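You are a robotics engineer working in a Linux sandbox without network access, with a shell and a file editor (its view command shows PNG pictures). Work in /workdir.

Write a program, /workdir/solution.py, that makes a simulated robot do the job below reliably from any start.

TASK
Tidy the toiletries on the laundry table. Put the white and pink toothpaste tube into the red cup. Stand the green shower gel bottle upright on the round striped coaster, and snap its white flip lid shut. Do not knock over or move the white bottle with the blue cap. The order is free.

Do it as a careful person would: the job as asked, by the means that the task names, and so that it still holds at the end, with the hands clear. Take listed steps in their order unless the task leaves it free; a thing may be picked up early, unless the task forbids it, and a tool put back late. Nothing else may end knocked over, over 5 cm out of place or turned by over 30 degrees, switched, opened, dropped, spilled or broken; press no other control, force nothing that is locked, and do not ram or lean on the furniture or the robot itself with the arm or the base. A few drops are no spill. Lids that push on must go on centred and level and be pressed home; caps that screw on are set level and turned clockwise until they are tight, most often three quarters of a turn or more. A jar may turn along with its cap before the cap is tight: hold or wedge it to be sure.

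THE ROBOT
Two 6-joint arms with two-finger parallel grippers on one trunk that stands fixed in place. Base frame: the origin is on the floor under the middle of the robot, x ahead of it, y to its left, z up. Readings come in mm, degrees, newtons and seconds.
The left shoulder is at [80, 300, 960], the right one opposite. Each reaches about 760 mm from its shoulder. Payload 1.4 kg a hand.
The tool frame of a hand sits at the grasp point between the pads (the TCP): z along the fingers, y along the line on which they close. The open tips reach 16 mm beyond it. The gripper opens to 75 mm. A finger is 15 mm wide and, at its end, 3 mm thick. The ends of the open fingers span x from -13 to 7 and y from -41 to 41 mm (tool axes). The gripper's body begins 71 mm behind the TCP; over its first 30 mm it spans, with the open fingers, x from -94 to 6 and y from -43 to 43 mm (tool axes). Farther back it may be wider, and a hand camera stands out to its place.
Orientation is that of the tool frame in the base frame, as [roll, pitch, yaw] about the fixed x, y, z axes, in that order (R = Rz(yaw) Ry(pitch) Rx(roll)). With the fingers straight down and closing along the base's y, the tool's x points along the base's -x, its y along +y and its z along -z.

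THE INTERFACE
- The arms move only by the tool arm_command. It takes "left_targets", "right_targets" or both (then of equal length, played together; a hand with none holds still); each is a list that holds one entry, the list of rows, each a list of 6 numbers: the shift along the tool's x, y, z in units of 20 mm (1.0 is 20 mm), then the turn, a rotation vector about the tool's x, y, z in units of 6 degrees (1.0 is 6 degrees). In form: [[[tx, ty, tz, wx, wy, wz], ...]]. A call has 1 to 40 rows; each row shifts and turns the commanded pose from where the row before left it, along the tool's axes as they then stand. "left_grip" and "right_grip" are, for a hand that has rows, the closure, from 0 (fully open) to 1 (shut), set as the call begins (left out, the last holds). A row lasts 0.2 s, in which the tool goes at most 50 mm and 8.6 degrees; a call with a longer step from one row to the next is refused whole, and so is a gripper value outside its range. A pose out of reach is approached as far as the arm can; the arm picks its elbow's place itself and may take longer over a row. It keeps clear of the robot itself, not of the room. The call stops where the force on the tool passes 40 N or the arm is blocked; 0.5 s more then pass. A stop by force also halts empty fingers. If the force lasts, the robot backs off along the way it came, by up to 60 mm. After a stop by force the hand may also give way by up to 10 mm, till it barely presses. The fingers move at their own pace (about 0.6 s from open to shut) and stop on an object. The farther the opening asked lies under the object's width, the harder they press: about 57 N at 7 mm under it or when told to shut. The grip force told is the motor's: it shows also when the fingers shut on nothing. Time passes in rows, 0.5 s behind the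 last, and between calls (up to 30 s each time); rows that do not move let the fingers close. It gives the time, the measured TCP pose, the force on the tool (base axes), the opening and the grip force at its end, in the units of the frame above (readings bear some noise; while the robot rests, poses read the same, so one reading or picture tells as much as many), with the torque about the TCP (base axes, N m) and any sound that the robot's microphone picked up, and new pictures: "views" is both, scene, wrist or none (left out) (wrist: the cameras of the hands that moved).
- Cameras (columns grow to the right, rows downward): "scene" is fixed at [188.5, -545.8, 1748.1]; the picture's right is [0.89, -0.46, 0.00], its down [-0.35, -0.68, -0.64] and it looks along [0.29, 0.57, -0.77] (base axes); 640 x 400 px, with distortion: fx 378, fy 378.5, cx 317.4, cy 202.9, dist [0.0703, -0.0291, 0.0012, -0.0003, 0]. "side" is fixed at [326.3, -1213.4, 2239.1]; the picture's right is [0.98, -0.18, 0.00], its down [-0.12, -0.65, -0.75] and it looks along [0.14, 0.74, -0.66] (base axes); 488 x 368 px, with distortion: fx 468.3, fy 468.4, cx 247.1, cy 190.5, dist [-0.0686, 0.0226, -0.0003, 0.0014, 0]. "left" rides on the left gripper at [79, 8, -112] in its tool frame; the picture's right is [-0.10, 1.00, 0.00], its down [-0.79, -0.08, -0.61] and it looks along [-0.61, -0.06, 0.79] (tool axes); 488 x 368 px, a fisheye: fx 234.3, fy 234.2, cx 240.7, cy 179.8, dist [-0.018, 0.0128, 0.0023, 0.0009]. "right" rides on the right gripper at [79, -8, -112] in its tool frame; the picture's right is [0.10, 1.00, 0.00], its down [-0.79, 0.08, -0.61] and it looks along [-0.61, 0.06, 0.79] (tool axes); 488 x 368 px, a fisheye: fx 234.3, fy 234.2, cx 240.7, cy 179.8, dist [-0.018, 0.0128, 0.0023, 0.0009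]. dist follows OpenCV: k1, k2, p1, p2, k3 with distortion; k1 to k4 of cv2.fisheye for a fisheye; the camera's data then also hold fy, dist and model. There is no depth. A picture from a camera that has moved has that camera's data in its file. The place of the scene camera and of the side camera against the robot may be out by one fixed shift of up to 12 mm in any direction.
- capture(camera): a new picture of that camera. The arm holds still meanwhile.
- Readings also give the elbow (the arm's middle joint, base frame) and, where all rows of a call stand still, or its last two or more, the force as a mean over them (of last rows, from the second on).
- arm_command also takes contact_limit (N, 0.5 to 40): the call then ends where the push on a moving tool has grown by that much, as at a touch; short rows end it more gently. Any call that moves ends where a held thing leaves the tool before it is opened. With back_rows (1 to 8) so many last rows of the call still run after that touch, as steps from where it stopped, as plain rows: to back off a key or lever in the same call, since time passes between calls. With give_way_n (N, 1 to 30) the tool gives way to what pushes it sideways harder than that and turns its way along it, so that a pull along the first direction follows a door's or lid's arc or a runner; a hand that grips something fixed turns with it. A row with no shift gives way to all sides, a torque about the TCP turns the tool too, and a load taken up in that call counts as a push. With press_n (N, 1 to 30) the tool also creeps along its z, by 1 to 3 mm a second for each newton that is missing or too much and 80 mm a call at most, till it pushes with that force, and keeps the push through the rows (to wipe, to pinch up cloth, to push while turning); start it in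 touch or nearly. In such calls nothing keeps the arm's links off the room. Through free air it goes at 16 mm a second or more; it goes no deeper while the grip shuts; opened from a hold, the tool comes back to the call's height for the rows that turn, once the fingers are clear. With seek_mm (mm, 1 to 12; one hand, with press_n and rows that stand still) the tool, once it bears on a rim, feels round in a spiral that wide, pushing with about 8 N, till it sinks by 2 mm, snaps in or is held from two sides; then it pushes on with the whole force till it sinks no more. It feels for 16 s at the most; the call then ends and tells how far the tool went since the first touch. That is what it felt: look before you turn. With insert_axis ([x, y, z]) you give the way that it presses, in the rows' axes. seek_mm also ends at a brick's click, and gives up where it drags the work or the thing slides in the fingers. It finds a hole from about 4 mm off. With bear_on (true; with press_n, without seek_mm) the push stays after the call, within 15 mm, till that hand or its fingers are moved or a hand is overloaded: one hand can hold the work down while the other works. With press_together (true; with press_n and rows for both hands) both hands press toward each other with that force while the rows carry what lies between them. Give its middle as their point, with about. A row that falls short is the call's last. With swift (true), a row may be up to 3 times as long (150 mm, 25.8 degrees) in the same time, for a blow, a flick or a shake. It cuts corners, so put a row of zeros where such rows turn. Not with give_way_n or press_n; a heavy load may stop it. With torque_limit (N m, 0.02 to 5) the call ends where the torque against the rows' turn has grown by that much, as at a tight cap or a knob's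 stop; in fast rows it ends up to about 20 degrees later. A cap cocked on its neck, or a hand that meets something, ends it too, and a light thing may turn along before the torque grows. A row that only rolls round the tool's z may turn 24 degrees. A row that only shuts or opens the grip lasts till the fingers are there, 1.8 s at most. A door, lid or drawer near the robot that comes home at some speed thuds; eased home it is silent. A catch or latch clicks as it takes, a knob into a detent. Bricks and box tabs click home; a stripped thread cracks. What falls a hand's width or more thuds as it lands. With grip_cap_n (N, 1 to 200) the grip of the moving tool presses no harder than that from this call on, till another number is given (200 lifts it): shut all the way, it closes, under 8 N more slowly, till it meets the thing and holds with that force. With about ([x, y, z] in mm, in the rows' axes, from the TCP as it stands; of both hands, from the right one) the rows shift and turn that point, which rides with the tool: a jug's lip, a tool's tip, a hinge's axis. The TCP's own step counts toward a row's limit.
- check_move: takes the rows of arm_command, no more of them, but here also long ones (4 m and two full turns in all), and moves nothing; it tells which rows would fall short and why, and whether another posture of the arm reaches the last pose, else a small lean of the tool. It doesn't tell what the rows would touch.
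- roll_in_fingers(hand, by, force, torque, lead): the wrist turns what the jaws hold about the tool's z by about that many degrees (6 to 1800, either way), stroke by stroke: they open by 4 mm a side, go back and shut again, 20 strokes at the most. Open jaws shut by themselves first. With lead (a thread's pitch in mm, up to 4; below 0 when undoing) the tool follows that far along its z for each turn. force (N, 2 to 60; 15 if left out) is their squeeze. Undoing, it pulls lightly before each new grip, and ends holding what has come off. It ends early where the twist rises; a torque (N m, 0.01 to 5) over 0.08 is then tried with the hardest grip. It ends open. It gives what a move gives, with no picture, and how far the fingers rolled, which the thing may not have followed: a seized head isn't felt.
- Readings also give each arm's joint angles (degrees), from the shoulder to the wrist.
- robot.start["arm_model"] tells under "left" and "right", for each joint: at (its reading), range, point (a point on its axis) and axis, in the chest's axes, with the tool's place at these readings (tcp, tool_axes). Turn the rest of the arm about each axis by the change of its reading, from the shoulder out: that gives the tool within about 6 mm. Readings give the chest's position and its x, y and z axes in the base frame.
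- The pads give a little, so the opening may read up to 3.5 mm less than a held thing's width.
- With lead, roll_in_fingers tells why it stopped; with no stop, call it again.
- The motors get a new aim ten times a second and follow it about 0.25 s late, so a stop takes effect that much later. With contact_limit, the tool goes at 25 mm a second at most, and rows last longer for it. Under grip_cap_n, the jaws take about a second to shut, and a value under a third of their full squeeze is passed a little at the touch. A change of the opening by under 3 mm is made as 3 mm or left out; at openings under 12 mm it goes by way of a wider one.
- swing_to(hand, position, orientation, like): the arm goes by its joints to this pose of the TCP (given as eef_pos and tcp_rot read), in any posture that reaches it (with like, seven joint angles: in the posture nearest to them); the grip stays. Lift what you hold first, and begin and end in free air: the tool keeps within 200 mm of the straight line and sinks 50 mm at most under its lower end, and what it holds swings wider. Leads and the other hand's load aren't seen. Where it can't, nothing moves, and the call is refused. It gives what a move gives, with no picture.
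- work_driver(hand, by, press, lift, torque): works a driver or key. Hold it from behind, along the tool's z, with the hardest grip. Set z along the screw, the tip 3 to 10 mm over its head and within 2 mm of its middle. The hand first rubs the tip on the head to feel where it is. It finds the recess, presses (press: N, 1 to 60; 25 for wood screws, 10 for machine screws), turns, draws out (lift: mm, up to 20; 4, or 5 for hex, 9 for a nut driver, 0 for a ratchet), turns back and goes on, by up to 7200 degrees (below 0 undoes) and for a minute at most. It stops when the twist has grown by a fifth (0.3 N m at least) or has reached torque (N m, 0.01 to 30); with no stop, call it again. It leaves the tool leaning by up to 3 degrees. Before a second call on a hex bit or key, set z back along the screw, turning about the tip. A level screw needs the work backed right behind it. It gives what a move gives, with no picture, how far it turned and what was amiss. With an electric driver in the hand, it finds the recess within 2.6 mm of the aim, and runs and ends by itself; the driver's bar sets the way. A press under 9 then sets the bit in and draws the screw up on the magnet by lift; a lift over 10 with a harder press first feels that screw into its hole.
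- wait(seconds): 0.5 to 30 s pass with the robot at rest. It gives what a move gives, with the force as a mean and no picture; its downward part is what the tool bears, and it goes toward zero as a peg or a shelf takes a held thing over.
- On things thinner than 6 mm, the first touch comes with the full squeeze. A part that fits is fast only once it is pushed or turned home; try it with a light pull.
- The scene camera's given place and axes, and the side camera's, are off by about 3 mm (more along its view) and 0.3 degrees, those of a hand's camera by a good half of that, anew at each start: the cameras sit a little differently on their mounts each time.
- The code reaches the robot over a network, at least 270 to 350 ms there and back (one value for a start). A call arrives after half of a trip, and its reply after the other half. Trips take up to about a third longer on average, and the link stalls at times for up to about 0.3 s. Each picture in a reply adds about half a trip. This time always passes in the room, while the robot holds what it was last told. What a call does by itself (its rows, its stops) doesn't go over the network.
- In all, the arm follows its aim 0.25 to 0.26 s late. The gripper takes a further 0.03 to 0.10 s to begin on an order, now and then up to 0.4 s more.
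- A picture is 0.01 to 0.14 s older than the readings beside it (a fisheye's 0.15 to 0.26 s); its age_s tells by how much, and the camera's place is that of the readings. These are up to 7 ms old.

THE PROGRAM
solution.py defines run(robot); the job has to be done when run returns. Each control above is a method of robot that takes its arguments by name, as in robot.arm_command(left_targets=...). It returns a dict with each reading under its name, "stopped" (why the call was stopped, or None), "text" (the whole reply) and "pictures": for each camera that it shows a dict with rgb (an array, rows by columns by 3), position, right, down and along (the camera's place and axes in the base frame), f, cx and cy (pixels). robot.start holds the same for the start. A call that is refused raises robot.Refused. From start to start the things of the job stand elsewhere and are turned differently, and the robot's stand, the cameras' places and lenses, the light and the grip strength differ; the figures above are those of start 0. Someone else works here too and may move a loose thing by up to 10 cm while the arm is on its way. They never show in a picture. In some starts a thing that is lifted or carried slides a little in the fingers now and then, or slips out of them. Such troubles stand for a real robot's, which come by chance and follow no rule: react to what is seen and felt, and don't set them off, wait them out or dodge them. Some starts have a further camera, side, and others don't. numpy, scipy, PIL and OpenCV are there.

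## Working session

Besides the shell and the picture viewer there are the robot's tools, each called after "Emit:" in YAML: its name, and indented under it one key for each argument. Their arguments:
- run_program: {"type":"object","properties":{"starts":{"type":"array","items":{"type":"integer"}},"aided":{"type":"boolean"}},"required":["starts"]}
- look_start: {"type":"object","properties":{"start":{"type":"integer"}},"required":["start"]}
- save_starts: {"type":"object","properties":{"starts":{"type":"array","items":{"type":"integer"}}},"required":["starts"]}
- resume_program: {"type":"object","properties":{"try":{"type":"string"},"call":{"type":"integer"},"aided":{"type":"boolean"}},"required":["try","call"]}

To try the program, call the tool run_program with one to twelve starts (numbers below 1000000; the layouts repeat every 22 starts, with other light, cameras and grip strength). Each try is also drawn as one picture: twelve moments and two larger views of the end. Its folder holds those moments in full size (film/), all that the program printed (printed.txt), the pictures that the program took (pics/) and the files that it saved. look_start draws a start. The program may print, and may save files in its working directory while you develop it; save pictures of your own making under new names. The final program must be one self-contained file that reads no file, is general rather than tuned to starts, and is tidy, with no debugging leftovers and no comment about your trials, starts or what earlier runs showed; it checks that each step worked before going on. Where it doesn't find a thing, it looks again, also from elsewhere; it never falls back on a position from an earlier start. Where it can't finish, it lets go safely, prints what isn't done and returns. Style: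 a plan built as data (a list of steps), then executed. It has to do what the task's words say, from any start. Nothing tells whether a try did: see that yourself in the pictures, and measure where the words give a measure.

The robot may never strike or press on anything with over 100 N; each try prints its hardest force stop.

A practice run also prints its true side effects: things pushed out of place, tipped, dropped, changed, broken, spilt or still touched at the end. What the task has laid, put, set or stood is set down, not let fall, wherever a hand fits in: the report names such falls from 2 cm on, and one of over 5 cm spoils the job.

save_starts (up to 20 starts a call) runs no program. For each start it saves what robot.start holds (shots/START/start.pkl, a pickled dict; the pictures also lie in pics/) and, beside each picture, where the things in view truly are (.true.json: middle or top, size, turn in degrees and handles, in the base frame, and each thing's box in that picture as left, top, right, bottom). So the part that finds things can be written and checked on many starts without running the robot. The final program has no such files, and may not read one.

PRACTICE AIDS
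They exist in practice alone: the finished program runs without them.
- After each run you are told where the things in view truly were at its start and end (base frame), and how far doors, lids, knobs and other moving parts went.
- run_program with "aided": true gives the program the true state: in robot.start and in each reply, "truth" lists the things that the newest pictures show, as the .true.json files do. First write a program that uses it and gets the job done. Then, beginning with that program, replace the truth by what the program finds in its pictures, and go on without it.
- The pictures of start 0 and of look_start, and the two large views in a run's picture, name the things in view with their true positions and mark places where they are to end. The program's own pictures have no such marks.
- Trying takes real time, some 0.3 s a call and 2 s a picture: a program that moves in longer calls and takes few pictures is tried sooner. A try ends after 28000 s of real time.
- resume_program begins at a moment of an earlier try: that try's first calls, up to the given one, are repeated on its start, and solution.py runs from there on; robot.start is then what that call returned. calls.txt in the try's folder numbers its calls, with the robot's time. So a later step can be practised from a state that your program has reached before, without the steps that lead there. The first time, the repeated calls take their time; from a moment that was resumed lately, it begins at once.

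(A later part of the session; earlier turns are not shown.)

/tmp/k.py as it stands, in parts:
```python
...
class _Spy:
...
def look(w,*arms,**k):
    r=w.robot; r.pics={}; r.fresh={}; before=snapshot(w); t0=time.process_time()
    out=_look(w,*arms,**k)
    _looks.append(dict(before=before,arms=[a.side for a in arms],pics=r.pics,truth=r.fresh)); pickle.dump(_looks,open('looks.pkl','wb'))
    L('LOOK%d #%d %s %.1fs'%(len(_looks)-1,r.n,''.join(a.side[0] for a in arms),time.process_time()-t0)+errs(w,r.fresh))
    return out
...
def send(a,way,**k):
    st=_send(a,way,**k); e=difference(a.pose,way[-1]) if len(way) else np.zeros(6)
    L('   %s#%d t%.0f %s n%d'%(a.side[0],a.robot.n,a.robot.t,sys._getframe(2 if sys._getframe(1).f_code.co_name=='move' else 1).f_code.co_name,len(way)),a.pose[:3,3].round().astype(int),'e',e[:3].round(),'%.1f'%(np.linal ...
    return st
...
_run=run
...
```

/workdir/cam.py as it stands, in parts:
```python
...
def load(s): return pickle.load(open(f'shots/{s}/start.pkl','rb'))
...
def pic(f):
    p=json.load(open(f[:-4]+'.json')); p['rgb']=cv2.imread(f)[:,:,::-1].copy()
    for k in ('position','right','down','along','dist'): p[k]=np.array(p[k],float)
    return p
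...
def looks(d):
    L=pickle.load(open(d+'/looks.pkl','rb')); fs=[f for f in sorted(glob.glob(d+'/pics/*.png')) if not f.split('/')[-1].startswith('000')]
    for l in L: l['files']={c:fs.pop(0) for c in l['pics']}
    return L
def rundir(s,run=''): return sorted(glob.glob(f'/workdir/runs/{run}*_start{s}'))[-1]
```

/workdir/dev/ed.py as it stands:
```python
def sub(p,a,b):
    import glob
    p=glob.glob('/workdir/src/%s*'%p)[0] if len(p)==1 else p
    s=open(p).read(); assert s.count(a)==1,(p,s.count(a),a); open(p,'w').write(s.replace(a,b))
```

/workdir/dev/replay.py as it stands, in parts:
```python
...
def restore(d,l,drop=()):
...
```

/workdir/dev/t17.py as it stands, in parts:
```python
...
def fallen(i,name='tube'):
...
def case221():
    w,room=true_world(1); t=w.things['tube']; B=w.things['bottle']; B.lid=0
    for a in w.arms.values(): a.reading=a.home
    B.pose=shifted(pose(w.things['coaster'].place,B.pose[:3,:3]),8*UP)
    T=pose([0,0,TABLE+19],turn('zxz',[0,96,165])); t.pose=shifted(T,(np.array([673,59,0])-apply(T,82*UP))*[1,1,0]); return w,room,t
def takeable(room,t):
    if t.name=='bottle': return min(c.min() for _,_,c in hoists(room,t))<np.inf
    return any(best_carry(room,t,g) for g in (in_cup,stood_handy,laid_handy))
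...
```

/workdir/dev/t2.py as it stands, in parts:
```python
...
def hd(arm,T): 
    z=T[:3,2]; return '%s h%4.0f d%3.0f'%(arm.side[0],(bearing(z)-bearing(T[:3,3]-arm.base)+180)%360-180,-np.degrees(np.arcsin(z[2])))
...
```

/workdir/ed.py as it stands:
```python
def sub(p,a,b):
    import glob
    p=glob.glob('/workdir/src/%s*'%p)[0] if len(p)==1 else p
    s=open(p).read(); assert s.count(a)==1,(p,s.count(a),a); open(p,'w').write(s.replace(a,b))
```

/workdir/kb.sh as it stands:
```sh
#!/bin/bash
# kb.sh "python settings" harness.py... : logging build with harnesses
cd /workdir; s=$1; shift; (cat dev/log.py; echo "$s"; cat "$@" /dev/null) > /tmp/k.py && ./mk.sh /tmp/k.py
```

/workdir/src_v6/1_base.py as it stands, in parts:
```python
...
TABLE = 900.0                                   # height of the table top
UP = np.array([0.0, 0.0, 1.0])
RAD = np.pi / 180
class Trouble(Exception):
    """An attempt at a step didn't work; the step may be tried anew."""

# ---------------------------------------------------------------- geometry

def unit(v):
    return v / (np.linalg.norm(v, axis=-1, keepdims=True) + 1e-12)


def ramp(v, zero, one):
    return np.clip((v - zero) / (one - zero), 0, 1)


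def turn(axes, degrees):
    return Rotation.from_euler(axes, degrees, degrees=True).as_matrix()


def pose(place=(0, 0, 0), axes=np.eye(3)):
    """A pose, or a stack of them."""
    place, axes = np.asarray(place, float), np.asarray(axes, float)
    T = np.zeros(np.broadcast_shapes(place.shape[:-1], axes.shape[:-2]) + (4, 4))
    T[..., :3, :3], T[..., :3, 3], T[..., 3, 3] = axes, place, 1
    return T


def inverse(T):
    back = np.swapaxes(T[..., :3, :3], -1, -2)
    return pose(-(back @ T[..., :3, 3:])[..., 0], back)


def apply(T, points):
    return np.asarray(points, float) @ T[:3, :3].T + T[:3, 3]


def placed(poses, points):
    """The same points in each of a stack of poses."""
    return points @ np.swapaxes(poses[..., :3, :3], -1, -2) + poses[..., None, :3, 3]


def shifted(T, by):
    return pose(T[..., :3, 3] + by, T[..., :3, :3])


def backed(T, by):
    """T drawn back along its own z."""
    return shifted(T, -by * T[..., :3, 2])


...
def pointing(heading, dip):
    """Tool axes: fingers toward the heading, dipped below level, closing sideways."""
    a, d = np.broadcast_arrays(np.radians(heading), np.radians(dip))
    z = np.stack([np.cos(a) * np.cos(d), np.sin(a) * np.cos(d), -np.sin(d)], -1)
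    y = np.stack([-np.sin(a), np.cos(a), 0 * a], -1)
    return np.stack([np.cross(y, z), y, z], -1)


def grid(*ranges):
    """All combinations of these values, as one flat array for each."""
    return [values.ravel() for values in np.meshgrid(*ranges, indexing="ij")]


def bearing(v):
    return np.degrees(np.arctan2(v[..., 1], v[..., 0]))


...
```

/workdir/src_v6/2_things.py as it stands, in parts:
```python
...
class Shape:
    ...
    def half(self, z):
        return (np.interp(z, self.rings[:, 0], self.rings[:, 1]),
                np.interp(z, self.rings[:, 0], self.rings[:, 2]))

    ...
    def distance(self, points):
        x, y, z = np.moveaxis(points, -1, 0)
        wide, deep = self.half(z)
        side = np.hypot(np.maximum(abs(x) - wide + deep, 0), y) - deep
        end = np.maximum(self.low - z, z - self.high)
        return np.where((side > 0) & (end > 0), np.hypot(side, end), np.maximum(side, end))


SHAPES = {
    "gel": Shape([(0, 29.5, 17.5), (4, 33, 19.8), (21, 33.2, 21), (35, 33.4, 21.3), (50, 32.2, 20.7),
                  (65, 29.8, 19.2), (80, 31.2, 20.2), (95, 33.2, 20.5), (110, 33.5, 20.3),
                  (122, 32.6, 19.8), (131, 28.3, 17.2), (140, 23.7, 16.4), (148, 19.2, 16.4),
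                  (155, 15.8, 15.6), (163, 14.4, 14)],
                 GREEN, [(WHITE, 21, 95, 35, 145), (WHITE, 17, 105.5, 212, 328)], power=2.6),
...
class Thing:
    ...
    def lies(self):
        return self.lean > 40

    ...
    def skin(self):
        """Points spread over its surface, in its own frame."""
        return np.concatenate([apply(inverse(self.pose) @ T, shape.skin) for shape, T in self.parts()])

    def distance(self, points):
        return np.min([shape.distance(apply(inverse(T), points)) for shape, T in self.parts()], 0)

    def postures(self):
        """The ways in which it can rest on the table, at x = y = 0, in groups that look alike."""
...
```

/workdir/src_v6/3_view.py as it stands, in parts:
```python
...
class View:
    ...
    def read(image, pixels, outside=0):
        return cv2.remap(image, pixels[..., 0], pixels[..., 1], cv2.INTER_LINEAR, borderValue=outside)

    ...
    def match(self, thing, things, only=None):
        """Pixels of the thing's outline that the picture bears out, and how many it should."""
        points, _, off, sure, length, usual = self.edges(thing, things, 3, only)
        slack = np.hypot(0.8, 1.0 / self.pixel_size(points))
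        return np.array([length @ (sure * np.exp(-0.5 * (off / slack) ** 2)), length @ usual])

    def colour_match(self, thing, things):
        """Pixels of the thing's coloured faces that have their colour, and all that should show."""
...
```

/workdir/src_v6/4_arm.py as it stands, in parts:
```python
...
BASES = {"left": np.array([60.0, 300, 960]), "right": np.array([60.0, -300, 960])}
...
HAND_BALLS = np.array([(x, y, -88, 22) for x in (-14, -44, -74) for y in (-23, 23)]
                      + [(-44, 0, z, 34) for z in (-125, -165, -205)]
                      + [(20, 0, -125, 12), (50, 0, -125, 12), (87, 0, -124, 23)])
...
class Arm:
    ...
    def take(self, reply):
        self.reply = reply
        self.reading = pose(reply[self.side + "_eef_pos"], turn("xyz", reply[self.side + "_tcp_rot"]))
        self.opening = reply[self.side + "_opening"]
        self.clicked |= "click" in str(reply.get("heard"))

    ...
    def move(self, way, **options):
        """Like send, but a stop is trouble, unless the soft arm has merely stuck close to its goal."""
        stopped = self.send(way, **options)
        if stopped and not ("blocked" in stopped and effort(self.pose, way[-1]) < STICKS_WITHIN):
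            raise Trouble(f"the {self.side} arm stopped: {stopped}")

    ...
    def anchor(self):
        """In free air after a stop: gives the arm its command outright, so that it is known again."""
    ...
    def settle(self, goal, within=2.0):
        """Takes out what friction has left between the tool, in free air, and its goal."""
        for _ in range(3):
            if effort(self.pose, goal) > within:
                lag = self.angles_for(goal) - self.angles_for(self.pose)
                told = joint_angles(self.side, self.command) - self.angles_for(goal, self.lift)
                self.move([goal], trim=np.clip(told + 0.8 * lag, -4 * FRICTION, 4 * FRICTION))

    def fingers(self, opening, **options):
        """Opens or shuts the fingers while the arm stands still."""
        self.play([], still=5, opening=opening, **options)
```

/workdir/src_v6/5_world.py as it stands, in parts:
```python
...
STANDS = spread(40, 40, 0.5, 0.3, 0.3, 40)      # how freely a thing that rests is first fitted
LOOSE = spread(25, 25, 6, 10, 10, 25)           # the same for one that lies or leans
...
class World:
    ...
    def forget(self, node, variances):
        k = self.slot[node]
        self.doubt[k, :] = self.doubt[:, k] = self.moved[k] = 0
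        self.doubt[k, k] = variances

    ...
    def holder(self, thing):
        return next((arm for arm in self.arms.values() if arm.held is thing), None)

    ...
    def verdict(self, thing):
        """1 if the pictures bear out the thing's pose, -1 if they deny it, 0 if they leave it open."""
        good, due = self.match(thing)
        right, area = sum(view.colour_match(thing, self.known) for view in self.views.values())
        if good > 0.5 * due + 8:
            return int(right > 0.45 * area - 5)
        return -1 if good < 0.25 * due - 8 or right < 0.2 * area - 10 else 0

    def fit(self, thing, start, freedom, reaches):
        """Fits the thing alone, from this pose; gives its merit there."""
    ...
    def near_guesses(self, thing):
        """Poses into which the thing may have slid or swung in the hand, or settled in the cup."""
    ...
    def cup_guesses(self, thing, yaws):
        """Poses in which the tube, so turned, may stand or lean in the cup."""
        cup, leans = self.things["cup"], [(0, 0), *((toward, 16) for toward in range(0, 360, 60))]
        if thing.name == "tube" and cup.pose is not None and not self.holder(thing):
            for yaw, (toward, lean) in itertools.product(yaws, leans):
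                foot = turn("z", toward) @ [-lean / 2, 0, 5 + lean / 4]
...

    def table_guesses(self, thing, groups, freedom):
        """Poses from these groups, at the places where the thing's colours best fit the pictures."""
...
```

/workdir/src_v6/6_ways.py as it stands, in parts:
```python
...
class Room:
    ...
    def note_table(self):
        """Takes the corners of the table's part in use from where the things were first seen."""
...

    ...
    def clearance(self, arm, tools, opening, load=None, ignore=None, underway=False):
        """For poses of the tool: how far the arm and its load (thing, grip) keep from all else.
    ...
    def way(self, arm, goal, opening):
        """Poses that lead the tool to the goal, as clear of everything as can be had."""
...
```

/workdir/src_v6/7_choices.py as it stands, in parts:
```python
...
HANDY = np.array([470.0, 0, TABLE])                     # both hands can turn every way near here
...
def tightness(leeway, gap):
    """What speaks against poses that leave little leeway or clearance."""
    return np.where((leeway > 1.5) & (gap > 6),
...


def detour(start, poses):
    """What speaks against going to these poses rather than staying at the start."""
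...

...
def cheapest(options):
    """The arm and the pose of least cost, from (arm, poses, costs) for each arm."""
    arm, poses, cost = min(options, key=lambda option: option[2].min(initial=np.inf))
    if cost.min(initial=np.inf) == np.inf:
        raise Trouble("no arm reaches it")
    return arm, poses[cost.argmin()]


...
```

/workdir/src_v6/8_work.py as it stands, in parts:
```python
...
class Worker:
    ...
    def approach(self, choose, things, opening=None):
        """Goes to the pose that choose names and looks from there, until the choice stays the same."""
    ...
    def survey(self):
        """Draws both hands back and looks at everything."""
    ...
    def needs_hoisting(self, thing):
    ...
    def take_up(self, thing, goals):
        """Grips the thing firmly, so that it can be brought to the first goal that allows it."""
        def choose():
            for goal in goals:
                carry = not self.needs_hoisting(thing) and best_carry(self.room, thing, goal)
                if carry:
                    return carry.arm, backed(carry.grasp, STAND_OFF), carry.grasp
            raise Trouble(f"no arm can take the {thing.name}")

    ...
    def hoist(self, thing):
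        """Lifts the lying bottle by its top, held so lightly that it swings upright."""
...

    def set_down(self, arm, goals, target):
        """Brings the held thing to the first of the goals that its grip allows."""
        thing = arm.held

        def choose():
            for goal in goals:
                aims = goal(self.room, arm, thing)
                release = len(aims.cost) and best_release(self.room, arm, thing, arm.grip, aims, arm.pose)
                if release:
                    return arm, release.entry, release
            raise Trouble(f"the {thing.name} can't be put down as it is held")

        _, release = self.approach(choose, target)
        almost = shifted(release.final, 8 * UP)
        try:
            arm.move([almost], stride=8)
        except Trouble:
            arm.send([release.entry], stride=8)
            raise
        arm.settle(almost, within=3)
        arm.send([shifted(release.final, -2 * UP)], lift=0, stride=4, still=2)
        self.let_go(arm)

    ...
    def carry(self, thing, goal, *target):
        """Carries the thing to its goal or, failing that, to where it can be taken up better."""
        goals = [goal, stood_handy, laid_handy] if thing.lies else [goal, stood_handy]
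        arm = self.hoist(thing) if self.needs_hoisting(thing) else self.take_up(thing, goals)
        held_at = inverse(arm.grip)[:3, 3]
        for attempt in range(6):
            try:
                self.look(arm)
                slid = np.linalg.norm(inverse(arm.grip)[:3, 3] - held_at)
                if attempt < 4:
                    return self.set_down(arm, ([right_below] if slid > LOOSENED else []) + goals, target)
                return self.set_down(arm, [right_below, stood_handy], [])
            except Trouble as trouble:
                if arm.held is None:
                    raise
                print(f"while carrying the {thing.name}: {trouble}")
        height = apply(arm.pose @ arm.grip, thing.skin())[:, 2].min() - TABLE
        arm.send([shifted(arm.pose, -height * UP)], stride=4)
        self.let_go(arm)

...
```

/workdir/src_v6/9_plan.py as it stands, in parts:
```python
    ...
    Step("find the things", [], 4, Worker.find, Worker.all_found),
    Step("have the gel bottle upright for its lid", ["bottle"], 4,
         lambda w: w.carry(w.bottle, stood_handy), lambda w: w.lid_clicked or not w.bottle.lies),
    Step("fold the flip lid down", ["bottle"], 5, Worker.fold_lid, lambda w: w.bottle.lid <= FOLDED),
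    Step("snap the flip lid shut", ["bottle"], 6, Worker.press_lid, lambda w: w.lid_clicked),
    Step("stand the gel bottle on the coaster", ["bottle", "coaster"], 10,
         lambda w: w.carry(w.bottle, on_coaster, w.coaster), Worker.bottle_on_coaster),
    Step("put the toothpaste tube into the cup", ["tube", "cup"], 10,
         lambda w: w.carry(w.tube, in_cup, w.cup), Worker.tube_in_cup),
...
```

```bash
cd /workdir && export OPENBLAS_NUM_THREADS=1 && cat > dev/t18.py <<'P'
# replay of 037_start221's looks with the tube lying behind the cup, on the snapshot of 038
import sys; sys.path[:0]=['/workdir','/workdir/dev']
from replay import *
d=rundir(221,'038'); l=looks(d)[-1]; P='/workdir/runs/037_start221/pics/'
def group(n):
    o={}
    for k in range(n,n+4):
        for f in G.glob(P+'%03d_*.png'%k):
            c=f.split('_')[-1][:-4]
            if c in o or (c=='scene' and k>n): return o
            o[c]=pic(f)
    return o
T=pose([0,0,TABLE+19],turn('zxz',[0,96,165])); T=shifted(T,(np.array([673,59,0])-apply(T,82*UP))*[1,1,0])
for n in [int(a) for a in sys.argv[1:] if a.isdigit()]:
    w=restore(d,l); t=w.things['tube']; t.pose=None; pics=group(n); t0=time.process_time()
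    w.look(*[w.arms[a] for a in pics if a in BASES],pictures=pics)
    print(n,list(pics),'%.1fs'%(time.process_time()-t0),t.pose is not None and (apply(t.pose,82*UP).round(),round(bearing(t.pose[:3,2])),round(t.lean),t.seen,w.match(t).round()))
    if 'm' in sys.argv:
        for flip in (0,180):
            t.pose=T@pose(axes=turn('z',flip)); t.pose=shifted(t.pose,(w.things['cup'].place-[612,58,900])); m=w.fit(t,t.pose,LOOSE,(12,8,5,4,3))
            print('   true start flip',flip,apply(t.pose,82*UP).round(),round(t.lean),'merit %.0f'%m,w.verdict(t),[(*(int(x) for x in v.match(t,w.known)),*(int(x) for x in v.colour_match(t,w.known))) for v in w.views.values()])
        t.pose=None
        print('   guesses',[(apply(g,82*UP)[:2].round().tolist(),round(bearing(g[:3,2]))) for g,_ in list(w.table_guesses(t,list(t.postures())[1:],LOOSE))[::2]])
P
python3 dev/t18.py 196 200 206 211 222 226 230 234 238 m
```

```text
196 ['scene', 'side', 'left', 'right'] 18.3s False
   true start flip 0 [677.  55. 909.] 97 merit 24 1 [(46, 66, 74, 80), (14, 40, 0, 9), (9, 22, 0, 2), (28, 39, 46, 53)]
   true start flip 180 [677.  56. 913.] 94 merit 23 1 [(50, 63, 122, 147), (9, 41, 0, 9), (8, 19, 0, 2), (26, 34, 60, 79)]
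   guesses [([872.0, 246.0], -50), ([635.0, 9.0], -150), ([738.0, 52.0], 10), ([654.0, -21.0], -110), ([872.0, 231.0], -70), ([850.0, 226.0], -90), ([738.0, 30.0], -10)]
200 ['scene', 'side', 'left', 'right'] 19.2s False
   true start flip 0 [677.  55. 909.] 97 merit 25 1 [(46, 66, 74, 80), (13, 40, 0, 9), (9, 22, 0, 2), (31, 39, 48, 53)]
   true start flip 180 [677.  55. 912.] 95 merit 28 1 [(51, 61, 120, 144), (12, 39, 0, 9), (7, 18, 0, 2), (25, 33, 58, 72)]
   guesses [([635.0, 9.0], -150), ([726.0, 46.0], 10), ([872.0, 246.0], -50), ([732.0, 30.0], -10), ([654.0, -21.0], -110), ([872.0, 231.0], -70), ([652.0, -38.0], -90)]
206 ['scene', 'side', 'left'] 15.0s False
   true start flip 0 [677.  55. 910.] 97 merit 7 0 [(48, 65, 74, 80), (5, 30, 0, 10), (13, 38, 0, 6)]
   true start flip 180 [677.  55. 912.] 95 merit 7 0 [(45, 61, 121, 145), (3, 28, 0, 8), (14, 34, 0, 6)]
   guesses [([821.0, 333.0], -150), ([850.0, 226.0], -90), ([903.0, 333.0], -30), ([909.0, 391.0], 30), ([809.0, 385.0], 150), ([832.0, 360.0], 90), ([782.0, 277.0], 70)]
211 ['scene', 'side', 'left'] 14.0s False
   true start flip 0 [677.  56. 910.] 96 merit 7 0 [(47, 66, 72, 78), (12, 42, 0, 9), (17, 50, 0, 7)]
   true start flip 180 [679.  55. 911.] 95 merit 5 0 [(47, 63, 120, 144), (7, 40, 0, 9), (17, 44, 0, 6)]
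   guesses [([850.0, 226.0], -90), ([821.0, 333.0], -150), ([903.0, 333.0], -30), ([834.0, 322.0], 130), ([836.0, 316.0], 170), ([832.0, 366.0], 90), ([809.0, 385.0], 150)]
222 ['scene', 'side', 'right'] 16.5s False
   true start flip 0 [679.  52. 907.] 99 merit 1 0 [(34, 60, 56, 73), (12, 39, 0, 7), (20, 48, 32, 77)]
   true start flip 180 [677.  54. 912.] 96 merit 6 0 [(32, 57, 98, 135), (11, 40, 0, 8), (24, 40, 58, 119)]
   guesses [([732.0, 24.0], -10), ([732.0, 40.0], 10), ([821.0, 333.0], -150), ([850.0, 226.0], -90), ([723.0, 55.0], 30), ([903.0, 333.0], -30), ([660.0, -15.0], -110)]
226 ['scene', 'side', 'right'] 18.8s False
   true start flip 0 [677.  55. 912.] 96 merit 23 1 [(48, 68, 76, 82), (11, 41, 0, 8), (37, 56, 121, 121)]
   true start flip 180 [681.  53. 914.] 94 merit 16 1 [(37, 64, 123, 147), (6, 43, 0, 9), (39, 44, 163, 179)]
   guesses [([723.0, 3.0], -30), ([726.0, 34.0], 10), ([732.0, 18.0], -10), ([620.0, 18.0], -170), ([642.0, -12.0], -130), ([642.0, -33.0], -110), ([821.0, 333.0], -150)]
230 ['scene', 'side', 'right'] 7.8s (array([673.,  56., 917.]), 74, 92, 1, array([ 86., 115.]))
   true start flip 0 [684.  52. 914.] 95 merit -1 0 [(29, 54, 63, 77), (8, 45, 0, 8), (33, 61, 96, 134)]
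   true start flip 180 [673.  56. 917.] 92 merit 34 1 [(39, 35, 70, 81), (10, 40, 0, 8), (36, 41, 136, 224)]
   guesses [([726.0, 28.0], 10), ([664.0, -32.0], -90), ([704.0, 58.0], 50), ([692.0, 73.0], 70), ([717.0, 43.0], 30), ([630.0, -24.0], -130), ([648.0, -33.0], -110)]
234 ['scene', 'side', 'right'] 7.1s (array([672.,  57., 918.]), 75, 91, 1, array([ 85., 114.]))
   true start flip 0 [684.  52. 914.] 94 merit 1 0 [(29, 55, 64, 77), (8, 45, 0, 8), (35, 60, 96, 134)]
   true start flip 180 [673.  57. 917.] 92 merit 34 1 [(39, 35, 71, 81), (9, 40, 0, 8), (38, 41, 141, 232)]
   guesses [([664.0, -32.0], -90), ([726.0, 28.0], 10), ([723.0, 49.0], 30), ([704.0, 58.0], 50), ([692.0, 73.0], 70), ([630.0, -24.0], -130), ([648.0, -33.0], -110)]
238 ['scene', 'side', 'left', 'right'] 18.1s False
   true start flip 0 [677.  55. 910.] 96 merit 22 1 [(48, 69, 75, 82), (13, 39, 0, 8), (6, 19, 0, 2), (29, 37, 48, 55)]
   true start flip 180 [677.  56. 913.] 94 merit 19 1 [(47, 63, 123, 148), (8, 41, 0, 10), (6, 21, 0, 3), (28, 34, 64, 80)]
   guesses [([635.0, 9.0], -150), ([654.0, -21.0], -110), ([732.0, 30.0], -10), ([850.0, 226.0], -90), ([738.0, 58.0], 10), ([648.0, 6.0], -130), ([903.0, 333.0], -30)]
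```

```bash
cd /workdir && export OPENBLAS_NUM_THREADS=1 && python3 - <<'P'
from ed import sub
sub('5','''        postures = [] if self.holder(thing) else list(thing.postures())
        for guesses in (list(self.near_guesses(thing)), self.table_guesses(thing, postures[:1], STANDS),
                        self.table_guesses(thing, postures[1:], LOOSE),
                        self.cup_guesses(thing, range(0, 180, 30))):''','''        postures = [] if self.holder(thing) else list(thing.postures())
        lying = self.table_guesses(thing, postures[1:], LOOSE)
        for guesses in (list(self.near_guesses(thing)), self.table_guesses(thing, postures[:1], STANDS),
                        itertools.islice(lying, 14), self.cup_guesses(thing, range(0, 180, 30)),
                        lying if before is None else []):''')
sub('5','''            for _ in range(4 if len(groups) == 1 else 1):''','''            for _ in range(4 if len(groups) == 1 else 2):''')
sub('5','''in peaks[:7]:''','''in peaks:''')
sub('5','''"""Poses from these groups, at the places where the thing's colours best fit the pictures."""''','''"""Poses from these groups, at the places where the thing's colours fit the pictures, best first."""''')
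P
python3 dev/t18.py 196 m; python3 dev/t18.py 200 206 222 226 238
```

```text
196 ['scene', 'side', 'left', 'right'] 12.4s (array([677.,  55., 910.]), 70, 97, 1, array([ 95., 150.]))
   true start flip 0 [677.  55. 909.] 97 merit 23 1 [(46, 66, 74, 80), (14, 40, 0, 9), (10, 21, 0, 2), (28, 39, 46, 53)]
   true start flip 180 [677.  55. 911.] 96 merit 26 1 [(50, 60, 119, 143), (13, 40, 0, 9), (8, 19, 0, 2), (23, 32, 57, 76)]
   guesses [([872.0, 246.0], -50), ([635.0, 9.0], -150), ([738.0, 52.0], 10), ([872.0, 231.0], -70), ([654.0, -21.0], -110), ([738.0, 30.0], -10), ([850.0, 226.0], -90), ([648.0, 6.0], -130), ([816.0, 246.0], -130), ([652.0, -38.0], -90), ([821.0, 333.0], -150), ([884.0, 322.0], 50), ([620.0, 24.0], -170), ([903.0, 333.0], -30), ([860.0, 331.0], 70), ([692.0, 79.0], 70), ([809.0, 385.0], 150), ([670.0, 72.0], 90), ([832.0, 366.0], 90), ([888.0, 226.0], 130), ([729.0, 9.0], -30), ([834.0, 231.0], -110), ([836.0, 316.0], 170), ([810.0, 322.0], 130), ([626.0, 46.0], 170), ([797.0, 307.0], 150), ([828.0, 247.0], 110), ([920.0, 246.0], -50), ([710.0, 76.0], 50), ([717.0, 61.0], 30), ([909.0, 391.0], 30), ([854.0, 327.0], -70), ([816.0, 361.0], 110), ([858.0, 336.0], -10), ([876.0, 370.0], 10), ([818.0, 348.0], -170)]
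200 ['scene', 'side', 'left', 'right'] 13.6s (array([677.,  55., 910.]), 70, 97, 1, array([ 97., 150.]))
206 ['scene', 'side', 'left'] 20.2s False
222 ['scene', 'side', 'right'] 16.0s (array([672.,  56., 915.]), 74, 93, 0, array([ 73., 135.]))
226 ['scene', 'side', 'right'] 10.6s (array([677.,  54., 914.]), 70, 95, 1, array([103., 146.]))
238 ['scene', 'side', 'left', 'right'] 13.1s (array([677.,  55., 910.]), 70, 96, 1, array([ 96., 150.]))
```

```bash
cd /workdir && export OPENBLAS_NUM_THREADS=1 && python3 - <<'P'
from ed import sub
sub('7','''def lying_grasps(room, thing):''','''def palm_gap(thing, tools):
    return (thing.distance(placed(tools, HAND_BALLS[:, :3])) - HAND_BALLS[:, 3]).min(1)


def lying_grasps(room, thing):''')
sub('7','''    palm = (thing.distance(placed(tools, HAND_BALLS[:, :3])) - HAND_BALLS[:, 3]).min(1)
''','''    palm = palm_gap(thing, tools)
''')
sub('7','''def folds(room, bottle):''','''def dragged(thing, height, strokes):
    """Poses of a lying thing after its point at this height is led along level strokes."""
    spot, lever = apply(thing.pose, np.outer(height, UP)), height - thing.kind["middle"] - 10
    lag = (bearing(strokes) - bearing(thing.pose[:3, 2]) + 180) % 360 - 180
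    fading = np.exp(-np.linalg.norm(strokes, axis=1) * lever / (lever ** 2 + 40 ** 2))
    swing = lag - 2 * np.arctan(np.tan(lag * RAD / 2) * fading) / RAD
    return pose(spot + strokes, turn("z", swing[:, None])) @ shifted(thing.pose, -spot)


def rakes(room, thing):
    """For each arm: strokes that draw a lying thing nearer or into the open, and their costs.

    The shut fingers lie across its shoulder. A stroke is the tool's first and last pose and
    the thing's pose after it.
    """
    height, aside, dip, roll, side, askew, length = grid(
        (12, 35, 60, 90, 120), range(-60, 61, 15), (30, 37, 45, 60, 75), (-50, 0, 50), (-1, 1),
        range(-40, 41, 20), (35, 70))
    spot, (wide, deep) = apply(thing.pose, np.outer(height, UP)), SHAPES[thing.kind["parts"][0]].half(height)
    others = [other for other in room.world.known if other is not thing]
    for arm in room.world.arms.values():
        axes = pointing(bearing(spot - arm.base) + aside, dip) @ turn("z", roll[:, None])
        out = side[:, None] * unit(np.cross(axes[:, :, 2], thing.pose[:3, 2]))
        radius = np.hypot(wide * (out @ thing.pose[:3, 0]), deep * (out @ thing.pose[:3, 1]))
        touch = pose(spot + (radius + 9)[:, None] * out - axes @ FINGER_MIDDLE, axes)
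        touch = backed(touch, ((TABLE + 6 - touch[:, 2, 3]) / -axes[:, 2, 2] + 16).clip(0)[:, None])
        strokes = turn("z", (bearing(-out) + askew)[:, None])[:, :, 0] * length[:, None]
        first, last = shifted(touch, 12 * unit(out * [1, 1, 0])), shifted(touch, strokes - 3 * UP)
        after = dragged(thing, height, strokes)
        middle = placed(after, [thing.kind["lying_grips"][0] * UP, 80 * UP])
        ways = np.array([first, last, shifted(first, RAKE_LIFT * UP), shifted(last, RAKE_LIFT * UP)])
        leeway = arm.leeway(ways).min(0)
        cost = (np.linalg.norm(middle - HANDY, axis=-1).mean(1) + abs(askew) / 4 + 25 * ramp(out[:, 2], 0.6, 0.9)
                + detour(arm.pose, ways[2]))
        good = (out[:, 2] > -0.1) & (out[:, 2] < 0.88) & (middle[:, 1, 0] > room.low[0]) & (leeway > 1.5)
        k = np.flatnonzero(good)[cost[good].argsort()[:600]]
        skins = placed(np.array([dragged(thing, height[k], strokes[k] / 2), after[k]]), thing.skin())
        gaps = np.min([other.distance(skins) for other in others], (0, -1))
        hand = np.minimum(room.clearance(arm, ways[:, k], 0, ignore=thing).min(0), palm_gap(thing, first[k]))
        cost = cost[k] + tightness(leeway[k], hand) / 2 + 60 * ramp(gaps[1], 40, 0)
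        yield arm, np.stack([first[k], last[k], after[k]], 1), np.where(gaps.min(0) > -4, cost, np.inf)


def folds(room, bottle):''')
sub('7','''NEAR = 14.0 ''','''RAKE_LIFT = 45.0                                        # from this high the fingers go behind a lying thing
NEAR = 14.0 ''')
sub('4','''OPEN_TIPS =''','''FINGER_MIDDLE = np.array([-3.0, 0, -8])         # a point between them
OPEN_TIPS =''')
P
cat > dev/t19.py <<'P'
# raking of ungraspable lying things, simulated with noise
import sys; sys.path[:0]=['/workdir','/workdir/dev']
from t17 import *
CASES={'tube':[-1,1,13,16,19,20,23,24,30,40,42,46,52,56,63,74,76,80,84,89,98,104,106,122,123,128],'bottle':[32,44,45,47,56,73,78]}
def job(c):
    name,i=c; w,room,t=case221() if i<0 else fallen(i,name); o='%s %d'%c; rng=np.random.default_rng(i+5); tm=0
    for k in range(5):
        if takeable(room,t): return k,o+' OK %.1fs'%tm
        t0=time.process_time()
        try: a,(first,last,after)=cheapest(rakes(room,t))
        except Trouble: return -1,o+' NONE'
        tm=max(tm,time.process_time()-t0)
        try: room.way(a,shifted(first,RAKE_LIFT*UP),0)
        except Trouble: o+=' !way'
        mid=apply(t.pose,60*UP); m2=apply(after,60*UP)
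        o+=' | %s s%d st%s -> %s turn%d'%(hd(a,first),apply(inverse(t.pose),first[:3,3])[2],(last[:2,3]-first[:2,3]).round(),(m2-mid)[:2].round(),(bearing(after[:3,2])-bearing(t.pose[:3,2])+180)%360-180)
        T=pose(m2+np.r_[rng.normal(0,5,2),0],turn('z',rng.normal(0,8)))@shifted(after,-m2)
        if min(x.distance(apply(T,t.skin())).min() for x in w.known if x is not t)<0: T=after
        t.pose=T
    return -2,o+' ENDLESS'
if __name__=='__main__':
    R=Pool(2).map(job,[(n,i) for n in CASES for i in CASES[n]],1)
    for k,o in R:
        if 'v' in sys.argv or k<0 or k>2: print(o)
    print(Counter(k for k,_ in R))
P
time python3 dev/t19.py v
```

```text
tube -1 | r h   1 d 30 s20 st[-70. -38.] -> [-41. -47.] turn-22 OK 0.5s
tube 1 NONE
tube 13 | r h -27 d 37 s77 st[-0. 45.] -> [-10.  25.] turn19 OK 0.5s
tube 16 | r h  16 d 37 s62 st[-60.  53.] -> [-48.  51.] turn7 OK 0.5s
tube 19 | r h -12 d 30 s19 st[-59.  54.] -> [-57.  21.] turn-25 OK 0.4s
tube 20 | r h -42 d 30 s19 st[-18.  41.] -> [-23.  17.] turn-14 NONE
tube 23 | r h  -0 d 30 s14 st[-79. -18.] -> [-54.  10.] turn31 OK 0.3s
tube 24 | r h  30 d 30 s93 st[-79.   6.] -> [-56.  21.] turn30 OK 0.4s
tube 30 NONE
tube 40 | r h  30 d 37 s61 st[-60.  52.] -> [-48.  51.] turn7 OK 0.5s
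tube 42 NONE
tube 46 NONE
tube 52 NONE
tube 56 | r h  31 d 30 s59 st[-75.  32.] -> [-63.  31.] turn10 OK 0.4s
tube 63 | r h -27 d 37 s18 st[-36.  71.] -> [-46.  39.] turn-26 OK 0.4s
tube 74 | r h  31 d 30 s59 st[-75.  32.] -> [-63.  31.] turn10 OK 0.4s
tube 76 | r h  16 d 30 s91 st[-72.  39.] -> [-45.  19.] turn-42 OK 0.3s
tube 80 | l h   3 d 37 s18 st[-17.  42.] -> [-22.  18.] turn-15 NONE
tube 84 | r h -12 d 30 s19 st[-60.  52.] -> [-58.  20.] turn-25 OK 0.3s
tube 89 NONE
tube 98 | r h  31 d 30 s58 st[-59.  56.] -> [-49.  50.] turn10 OK 0.4s
tube 104 | l h  -3 d 30 s86 st[-79. -12.] -> [-62.   8.] turn27 OK 0.6s
tube 106 NONE
tube 122 NONE
tube 123 NONE
tube 128 | r h -15 d 30 s15 st[-81.  10.] -> [-48.  27.] turn32 OK 0.3s
bottle 32 | r h  11 d 37 s38 st[-33. -72.] -> [-40. -50.] turn27 | r h -11 d 45 s94 st[-70.  38.] -> [-62.  23.] turn10 OK 0.6s
bottle 44 | l h  -3 d 45 s14 st[-77.  20.] -> [-48.  35.] turn24 OK 0.5s
bottle 45 | l h -31 d 45 s92 st[-66. -45.] -> [-49. -45.] turn-8 OK 0.4s
bottle 47 | l h  -4 d 45 s63 st[-75. -32.] -> [-66. -24.] turn34 OK 0.5s
bottle 56 | r h  16 d 30 s89 st[-81.  -4.] -> [-64.   2.] turn-11 OK 0.4s
bottle 73 | r h  31 d 45 s85 st[-66.  45.] -> [-48.  45.] turn-10 OK 0.5s
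bottle 78 | r h  16 d 30 s59 st[-81.  -4.] -> [-70.  -0.] turn34 OK 0.6s
Counter({1: 21, -1: 11, 2: 1})
real	0m14.825s
user	0m26.297s
sys	0m2.041s
```

```bash
cd /workdir && export OPENBLAS_NUM_THREADS=1 && python3 - <<'P'
s=open('src/7_choices.py').read()
a=s.index('def rakes('); b=s.index('def folds(')
s=s[:a]+'''def rakes(room, thing):
    """For each arm: strokes that draw a lying thing nearer or into the open, and their costs.

    The shut fingers lie across its shoulder. A stroke is the tool's first and last pose and
    the thing's pose after it.
    """
    height, aside, dip, roll, side, askew, length = grid(
        (12, 35, 60, 90, 120), range(-60, 61, 15), (23, 30, 37, 45, 60, 75), (-80, -45, 0, 45, 80), (-1, 1),
        range(-50, 51, 25), (35, 70))
    spot, (wide, deep) = apply(thing.pose, np.outer(height, UP)), SHAPES[thing.kind["parts"][0]].half(height)
    for arm in room.world.arms.values():
        axes = pointing(bearing(spot - arm.base) + aside, dip) @ turn("z", roll[:, None])
        out = side[:, None] * unit(np.cross(axes[:, :, 2], thing.pose[:3, 2]))
        radius = np.hypot(wide * (out @ thing.pose[:3, 0]), deep * (out @ thing.pose[:3, 1]))
        touch = pose(spot + (radius + 9)[:, None] * out - axes @ FINGER_MIDDLE, axes)
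        touch = backed(touch, np.maximum((TABLE + 6 - touch[:, 2, 3]) / np.sin(dip * RAD) + 16, 0)[:, None])
        strokes = turn("z", (bearing(-out) + askew)[:, None])[:, :, 0] * length[:, None]
        ways = np.array([shifted(touch, 12 * unit(out * [1, 1, 0])), shifted(touch, strokes - 3 * UP)])
        ways = np.concatenate([ways, shifted(ways, RAKE_LIFT * UP)])
        leeway = arm.leeway(ways).min(0)
        k = np.flatnonzero((out[:, 2] > -0.1) & (out[:, 2] < 0.9) & (leeway > 1.5))
        after = np.array([dragged(thing, height[k], part * strokes[k]) for part in (0.5, 1)])
        skins = placed(after, thing.skin())
        gaps = np.min([other.distance(skins) for other in room.world.known if other is not thing], (0, -1))
        middle = skins[1].mean(1)
        hand = np.minimum(room.clearance(arm, ways[:, k], 0, ignore=thing).min(0), palm_gap(thing, ways[0, k]))
        cost = (np.linalg.norm(middle - HANDY, axis=1) + 60 * ramp(gaps[1], 40, 0) + abs(askew[k]) / 4
                + 25 * ramp(out[k, 2], 0.6, 0.9) + tightness(leeway[k], hand) / 2 + detour(arm.pose, ways[2, k]))
        good = (gaps.min(0) > -4) & (middle[:, 0] > room.low[0])
        yield arm, np.stack([ways[0, k], ways[1, k], after[1]], 1), np.where(good, cost, np.inf)


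'''+s[b:]
open('src/7_choices.py','w').write(s)
P
time python3 dev/t19.py v
```

```text
tube -1 | r h  47 d 23 s19 st[-68. -39.] -> [-40. -49.] turn-21 OK 1.3s
tube 1 NONE
tube 13 | r h  12 d 45 s63 st[-77. -16.] -> [-70.  -6.] turn6 OK 3.4s
tube 16 | r h  31 d 37 s60 st[-72.  37.] -> [-60.  36.] turn9 OK 1.6s
tube 19 | r h -12 d 23 s19 st[-66.  41.] -> [-63.  14.] turn-19 OK 0.9s
tube 20 | r h -27 d 37 s15 st[-44.  65.] -> [-52.  36.] turn-21 NONE
tube 23 | r h  30 d 30 s64 st[-80. -12.] -> [-70.  -6.] turn9 OK 0.8s
tube 24 | l h -17 d 23 s85 st[-74.  25.] -> [-53.  36.] turn23 OK 1.0s
tube 30 | r h -28 d 37 s11 st[-20.  39.] -> [-25.  16.] turn-13 NONE
tube 40 | r h  30 d 45 s62 st[-52.  59.] -> [-40.  57.] turn6 OK 1.4s
tube 42 | r h  30 d 23 s62 st[-79.  18.] -> [-67.  20.] turn9 | r h  16 d 45 s62 st[-79.  18.] -> [-67.  20.] turn10 OK 1.2s
tube 46 NONE
tube 52 | r h  30 d 23 s61 st[-81. -14.] -> [-69. -12.] turn11 OK 0.5s
tube 56 | r h  31 d 37 s59 st[-73.  36.] -> [-61.  35.] turn10 OK 0.8s
tube 63 | r h -27 d 23 s19 st[-48.  62.] -> [-55.  34.] turn-19 OK 0.7s
tube 74 | r h  31 d 37 s59 st[-73.  36.] -> [-61.  35.] turn10 OK 1.0s
tube 76 | r h  16 d 30 s60 st[-53.  61.] -> [-42.  56.] turn9 OK 0.7s
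tube 80 | l h -12 d 37 s19 st[-23.  37.] -> [-27.  16.] turn-11 NONE
tube 84 | r h -12 d 30 s19 st[-66.  42.] -> [-63.  14.] turn-19 OK 0.6s
tube 89 | r h   3 d 23 s20 st[-76.  19.] -> [-64.  -8.] turn-20 OK 0.7s
tube 98 | r h  16 d 37 s60 st[-55.  60.] -> [-44.  55.] turn9 OK 0.9s
tube 104 | l h  12 d 37 s84 st[-78.  -1.] -> [-62.  17.] turn23 OK 1.7s
tube 106 NONE
tube 122 | r h -16 d 30 s39 st[-76.  17.] -> [-61.  29.] turn17 OK 0.5s
tube 123 | r h  34 d 45 s6 st[-40.  17.] -> [-30.  -4.] turn-13 OK 2.0s
tube 128 | r h  -0 d 30 s13 st[-79.  17.] -> [-48.  32.] turn29 OK 0.7s
bottle 32 | r h  11 d 37 s15 st[-43. -65.] -> [-51. -38.] turn20 | r h   4 d 45 s95 st[-70.  36.] -> [-64.  20.] turn8 OK 3.5s
bottle 44 | l h  -3 d 45 s62 st[-72.  31.] -> [-61.  35.] turn21 OK 3.8s
bottle 45 | l h -31 d 45 s92 st[-57. -54.] -> [-41. -54.] turn-7 OK 4.3s
bottle 47 | l h  -4 d 45 s63 st[-63. -53.] -> [-54. -45.] turn41 OK 2.6s
bottle 56 | r h  16 d 30 s89 st[-77. -28.] -> [-60. -22.] turn-12 OK 1.5s
bottle 73 | r h  31 d 45 s85 st[-57.  54.] -> [-41.  53.] turn-8 OK 3.0s
bottle 78 | r h  16 d 30 s59 st[-81.   2.] -> [-70.   6.] turn32 OK 1.4s
Counter({1: 25, -1: 6, 2: 2})
real	0m37.002s
user	1m0.214s
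sys	0m10.902s
```

```bash
cd /workdir && export OPENBLAS_NUM_THREADS=1 && python3 - <<'P'
from ed import sub
s=open('src/7_choices.py').read()
a=s.index('def dragged('); b=s.index('def folds(')
s=s[:a]+'''def dragged(thing, height, strokes):
    """Poses of a lying thing after its point at this height is led along level strokes.

    It trails behind that point, held back where most of its weight bears on the table.
    """
    spot, lever = apply(thing.pose, height * UP), height - thing.kind["middle"] - 10
    lag = (bearing(strokes) - bearing(thing.pose[:3, 2]) + 180) % 360 - 180
    fading = np.exp(-np.linalg.norm(strokes, axis=1) * lever / (lever ** 2 + 40 ** 2))
    swing = lag - 2 * np.arctan(np.tan(lag * RAD / 2) * fading) / RAD
    return pose(spot + strokes, turn("z", swing[:, None])) @ shifted(thing.pose, -spot)


def rakes(room, thing):
    """Strokes of the shut fingers that draw a lying thing nearer or into the open, and their costs.

    A stroke is the tool's first pose, its last pose, and the thing's pose after it.
    """
    aside, dip, roll, side, askew, length = grid(range(-60, 61, 15), (23, 30, 37, 45, 60, 75),
                                                 range(-80, 81, 40), (-1, 1), range(-50, 51, 25), (35, 70))
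    for arm, height in itertools.product(room.world.arms.values(), (12, 35, 60, 90, 120)):
        spot, (wide, deep) = apply(thing.pose, height * UP), SHAPES[thing.kind["parts"][0]].half(height)
        axes = pointing(bearing(spot - arm.base) + aside, dip) @ turn("z", roll[:, None])
        out = side[:, None] * unit(np.cross(axes[:, :, 2], thing.pose[:3, 2]))
        radius = np.hypot(wide * (out @ thing.pose[:3, 0]), deep * (out @ thing.pose[:3, 1]))
        touch = pose(spot + (radius + 9)[:, None] * out - axes @ FINGER_MIDDLE, axes)
        touch = backed(touch, np.maximum((TABLE + 6 - touch[:, 2, 3]) / np.sin(dip * RAD) + 16, 0)[:, None])
        strokes = turn("z", (bearing(-out) + askew)[:, None])[:, :, 0] * length[:, None]
        ways = np.array([shifted(touch, 12 * unit(out * [1, 1, 0])), shifted(touch, strokes - 3 * UP)])
        ways = np.concatenate([ways, shifted(ways, RAKE_LIFT * UP)])
        leeway = arm.leeway(ways).min(0)
        k = np.flatnonzero((out[:, 2] > -0.1) & (out[:, 2] < 0.9) & (leeway > 1.5))
        if not len(k):
            continue
        ways, after = ways[:, k], np.array([dragged(thing, height, part * strokes[k]) for part in (0.5, 1)])
        skins = placed(after, thing.skin())
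        gaps = np.min([other.distance(skins) for other in room.world.known if other is not thing], (0, -1))
        gap = np.minimum(room.clearance(arm, ways, 0, ignore=thing).min(0), palm_gap(thing, ways[0]))
        middle = skins[1].mean(1)
        cost = (np.linalg.norm(middle - HANDY, axis=1) + 60 * ramp(gaps[1], 40, 0) + abs(askew[k]) / 4
                + 40 * ramp(out[k, 2], 0.6, 0.9) + tightness(leeway[k], gap) / 2 + detour(arm.pose, ways[2]))
        good = (gaps.min(0) > -4) & (middle[:, 0] > room.low[0])
        yield arm, np.stack([*ways[:2], after[1]], 1), np.where(good, cost, np.inf)


'''+s[b:]
open('src/7_choices.py','w').write(s)
sub('7','''    """The arm and the pose of least cost, from (arm, poses, costs) for each arm."""
    arm, poses, cost = min(options, key=lambda option: option[2].min(initial=np.inf))
    if cost.min(initial=np.inf) == np.inf:
        raise Trouble("no arm reaches it")
''','''    """The arm and the pose of least cost, from options of the form (arm, poses, costs)."""
    options = [option for option in options if np.isfinite(option[2]).any()]
    if not options:
        raise OutOfReach("no arm reaches it")
    arm, poses, cost = min(options, key=lambda option: option[2].min())
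''')
sub('1','''

# ---------------------------------------------------------------- geometry''','''

class OutOfReach(Trouble):
    """No arm can get at a thing as it now stands or lies."""


# ---------------------------------------------------------------- geometry''')
sub('8','''raise Trouble(f"no arm can take the {thing.name}")''','''raise OutOfReach(f"no arm can take the {thing.name}")''')
sub('8','''    def set_down(self, arm, goals, target):''','''    def rake(self, thing):
        """Draws a lying thing along the table with the shut fingers."""
        def choose():
            if not thing.lies:
                raise Trouble(f"the {thing.name} isn't lying after all")
            arm, stroke = cheapest(rakes(self.room, thing))
            return arm, shifted(stroke[0], RAKE_LIFT * UP), stroke

        arm, (first, last, after) = self.approach(choose, [thing], opening=0)
        arm.move([first], stride=8)
        arm.settle(first, within=3)
        arm.send([last], stride=6)
        thing.pose = after
        self.world.forget(thing, LOOSE)
        arm.move([shifted(arm.pose, RAKE_LIFT * UP)], stride=10)
        self.world.look(arm)
        self.survey()

    def set_down(self, arm, goals, target):''')
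sub('8','''        arm = self.hoist(thing) if self.needs_hoisting(thing) else self.take_up(thing, goals)
''','''        try:
            arm = self.hoist(thing) if self.needs_hoisting(thing) else self.take_up(thing, goals)
        except OutOfReach:
            if not thing.lies:
                raise
            return self.rake(thing)
''')
sub('9','''["bottle"], 4,''','''["bottle"], 6,''')
sub('9','''"coaster"], 10,''','''"coaster"], 14,''')
sub('9','''"cup"], 10,''','''"cup"], 14,''')
P
awk 'length>110 {print FILENAME": "FNR": "length}' src/*.py; time python3 dev/t19.py
cat > dev/x_rake.py <<'P'

# ---- development: go on with the plan from a snapshot (lying tube)
_Worker=Worker
def run(robot):
    global Worker
    import json
    L0=pickle.load(open('/workdir/runs/%s/looks.pkl'%RUN,'rb')); b=L0[-1]['before']
    class R:
        start=pickle.load(open('/workdir/shots/%s/start.pkl'%RUN.split('start')[1],'rb'))
        def __getattr__(s,n): return getattr(robot,n)
    w=Worker(_Spy(R())); W=w.world; W.doubt=b['doubt'].copy()
    for c in W.cameras: c.pose=b['cams'][c.name].copy()
    for n,t in W.things.items(): vars(t).update(copy.deepcopy(L0[2]['before']['things'][n]))
    w.room.note_table()
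    for n,t in W.things.items(): vars(t).update(copy.deepcopy(b['things'][n]))
    for n,a in W.arms.items():
        vars(a).update(copy.deepcopy(b['arms'][n])); a.held=None; a.take(robot.start); a.command=a.reading; a.adrift=True; a.anchor()
    w.tube.pose=None; w.lid_clicked=True
    Worker=lambda r: w
    _run(W.robot)
    raise SystemError('end of experiment')
P
./kb.sh "RUN='038_start221'" dev/x_rake.py; sed -n 168,175p runs/037_start221/calls.txt
```

```text
tube 1 NONE
tube 20 | r h -27 d 37 s14 st[-44.  65.] -> [-52.  36.] turn-21 NONE
tube 30 | r h -28 d 37 s11 st[-20.  39.] -> [-25.  16.] turn-13 NONE
tube 46 NONE
tube 80 | l h -12 d 37 s18 st[-23.  37.] -> [-27.  16.] turn-11 NONE
tube 106 NONE
Counter({1: 25, -1: 6, 2: 2})
168 256.1 s capture
169 256.6 s capture
170 257.1 s capture
171 267.6 s arm_command
172 268.6 s swing_to
173 269.0 s capture
174 269.5 s capture
175 269.9 s capture
real	0m28.495s
user	0m52.486s
sys	0m3.117s
```

Emit:
resume_program:
  try: "037_start221"
  call: 172
  aided: true

```text
start 221: the program crashed; ended at 820 s after 310 calls; force stops 0; side effects: none; picture: runs/040_start221/film.png
truly, at the start (base frame, mm): toothpaste tube middle [674.0, -72.0, 982.0], turned 103.0 degrees; glazed cup middle [613.0, 58.0, 945.0], turned -27.0 degrees; shower gel bottle middle [473.0, 77.0, 988.0], turned 48.0 degrees; beaded coaster middle [554.0, 329.0, 904.0], turned 37.0 degrees; shower gel bottle flip lid middle [461.0, 88.0, 1097.0], turned to 70.0 degrees (shut 0.0, open 150.0); cream cleaner middle [813.0, 218.0, 1003.0], turned -25.0 degrees; laundry table right drawer middle [566.0, -423.0, 798.0], slid to 0.0 (shut 0.0, open 270.0); laundry table left drawer middle [566.0, 82.0, 798.0], slid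 to 0.0 (shut 0.0, open 270.0)
truly, at the end (base frame, mm): toothpaste tube middle [591.0, 74.0, 987.0], turned 147.0 degrees; glazed cup middle [595.0, 72.0, 945.0], turned -23.0 degrees; shower gel bottle middle [553.0, 330.0, 996.0], turned 123.0 degrees; beaded coaster middle [554.0, 329.0, 904.0], turned 37.0 degrees; shower gel bottle flip lid middle [553.0, 330.0, 1088.0], turned to -0.0 degrees (shut 0.0, open 150.0); cream cleaner middle [813.0, 218.0, 1003.0], turned -25.0 degrees; fuse box main breaker middle [364.0, 400.0, 1381.0], turned to 28.0 degrees (shut -28.0, open 28.0); fuse box lights breaker middle [390.0, 405.0, 1379.0], turned to 28.0 degrees (shut -28.0, open 28.0); fuse box sockets breaker middle [408.0, 405.0, 1379.0], turned to 28.0 degrees (shut -28.0, open 28.0); fuse box cover middle [480.0, 384.0, 1357.0], turned to -0.0 degrees (shut 0.0, open 100.0); fuse box oven breaker middle [570.0, 405.0, 1379.0], turned to 28.0 degrees (shut -28.0, open 28.0)
truly, parts that move: shower gel bottle flip lid turns from 0 (shut) to 150 (open) degrees: 70 at the start, -0 to 70 on the way, -0 at the end; laundry table right drawer slides from 0 (shut) to 270 (open) mm: 0 at the start, 0 to 0 on the way, 0 at the end; laundry table left drawer slides from 0 (shut) to 270 (open) mm: 0 at the start, 0 to 0 on the way, 0 at the end; fuse box main breaker turns from -28 (shut) to 28 (open) degrees: 28 at the start, 28 to 28 on the way, 28 at the end; fuse box lights breaker turns from -28 (shut) to 28 (open) degrees: 28 at the start, 28 to 28 on the way, 28 at the end; fuse box sockets breaker turns from -28 (shut) to 28 (open) degrees: 28 at the start, 28 to 28 on the way, 28 at the end; fuse box cover turns from 0 (shut) to 100 (open) degrees: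 -0 at the start, -0 to -0 on the way, -0 at the end; fuse box oven breaker turns from -28 (shut) to 28 (open) degrees: 28 at the start, 28 to 28 on the way, 28 at the end
while carrying the tube: the tube can't be put down as it is held
while carrying the tube: the tube can't be put down as it is held
while carrying the tube: the tube can't be put down as it is held
while carrying the tube: the tube can't be put down as it is held
while carrying the tube: the tube can't be put down as it is held
while carrying the tube: the tube can't be put down as it is held
while carrying the tube: no clear way for the left arm
while carrying the tube: no clear way for the left arm
while carrying the tube: no clear way for the left arm
while carrying the tube: no clear way for the left arm
while carrying the tube: the left arm stopped: stopped in row 5 (left hand): the held thing left the tool; the commanded pose is now the measured one
put the toothpaste tube into the cup: the tube has slipped out of the fingers
All done.
Traceback (most recent call last):
  File "solution.py", line 1794, in run
    raise SystemError('end of experiment')
SystemError: end of experiment
```

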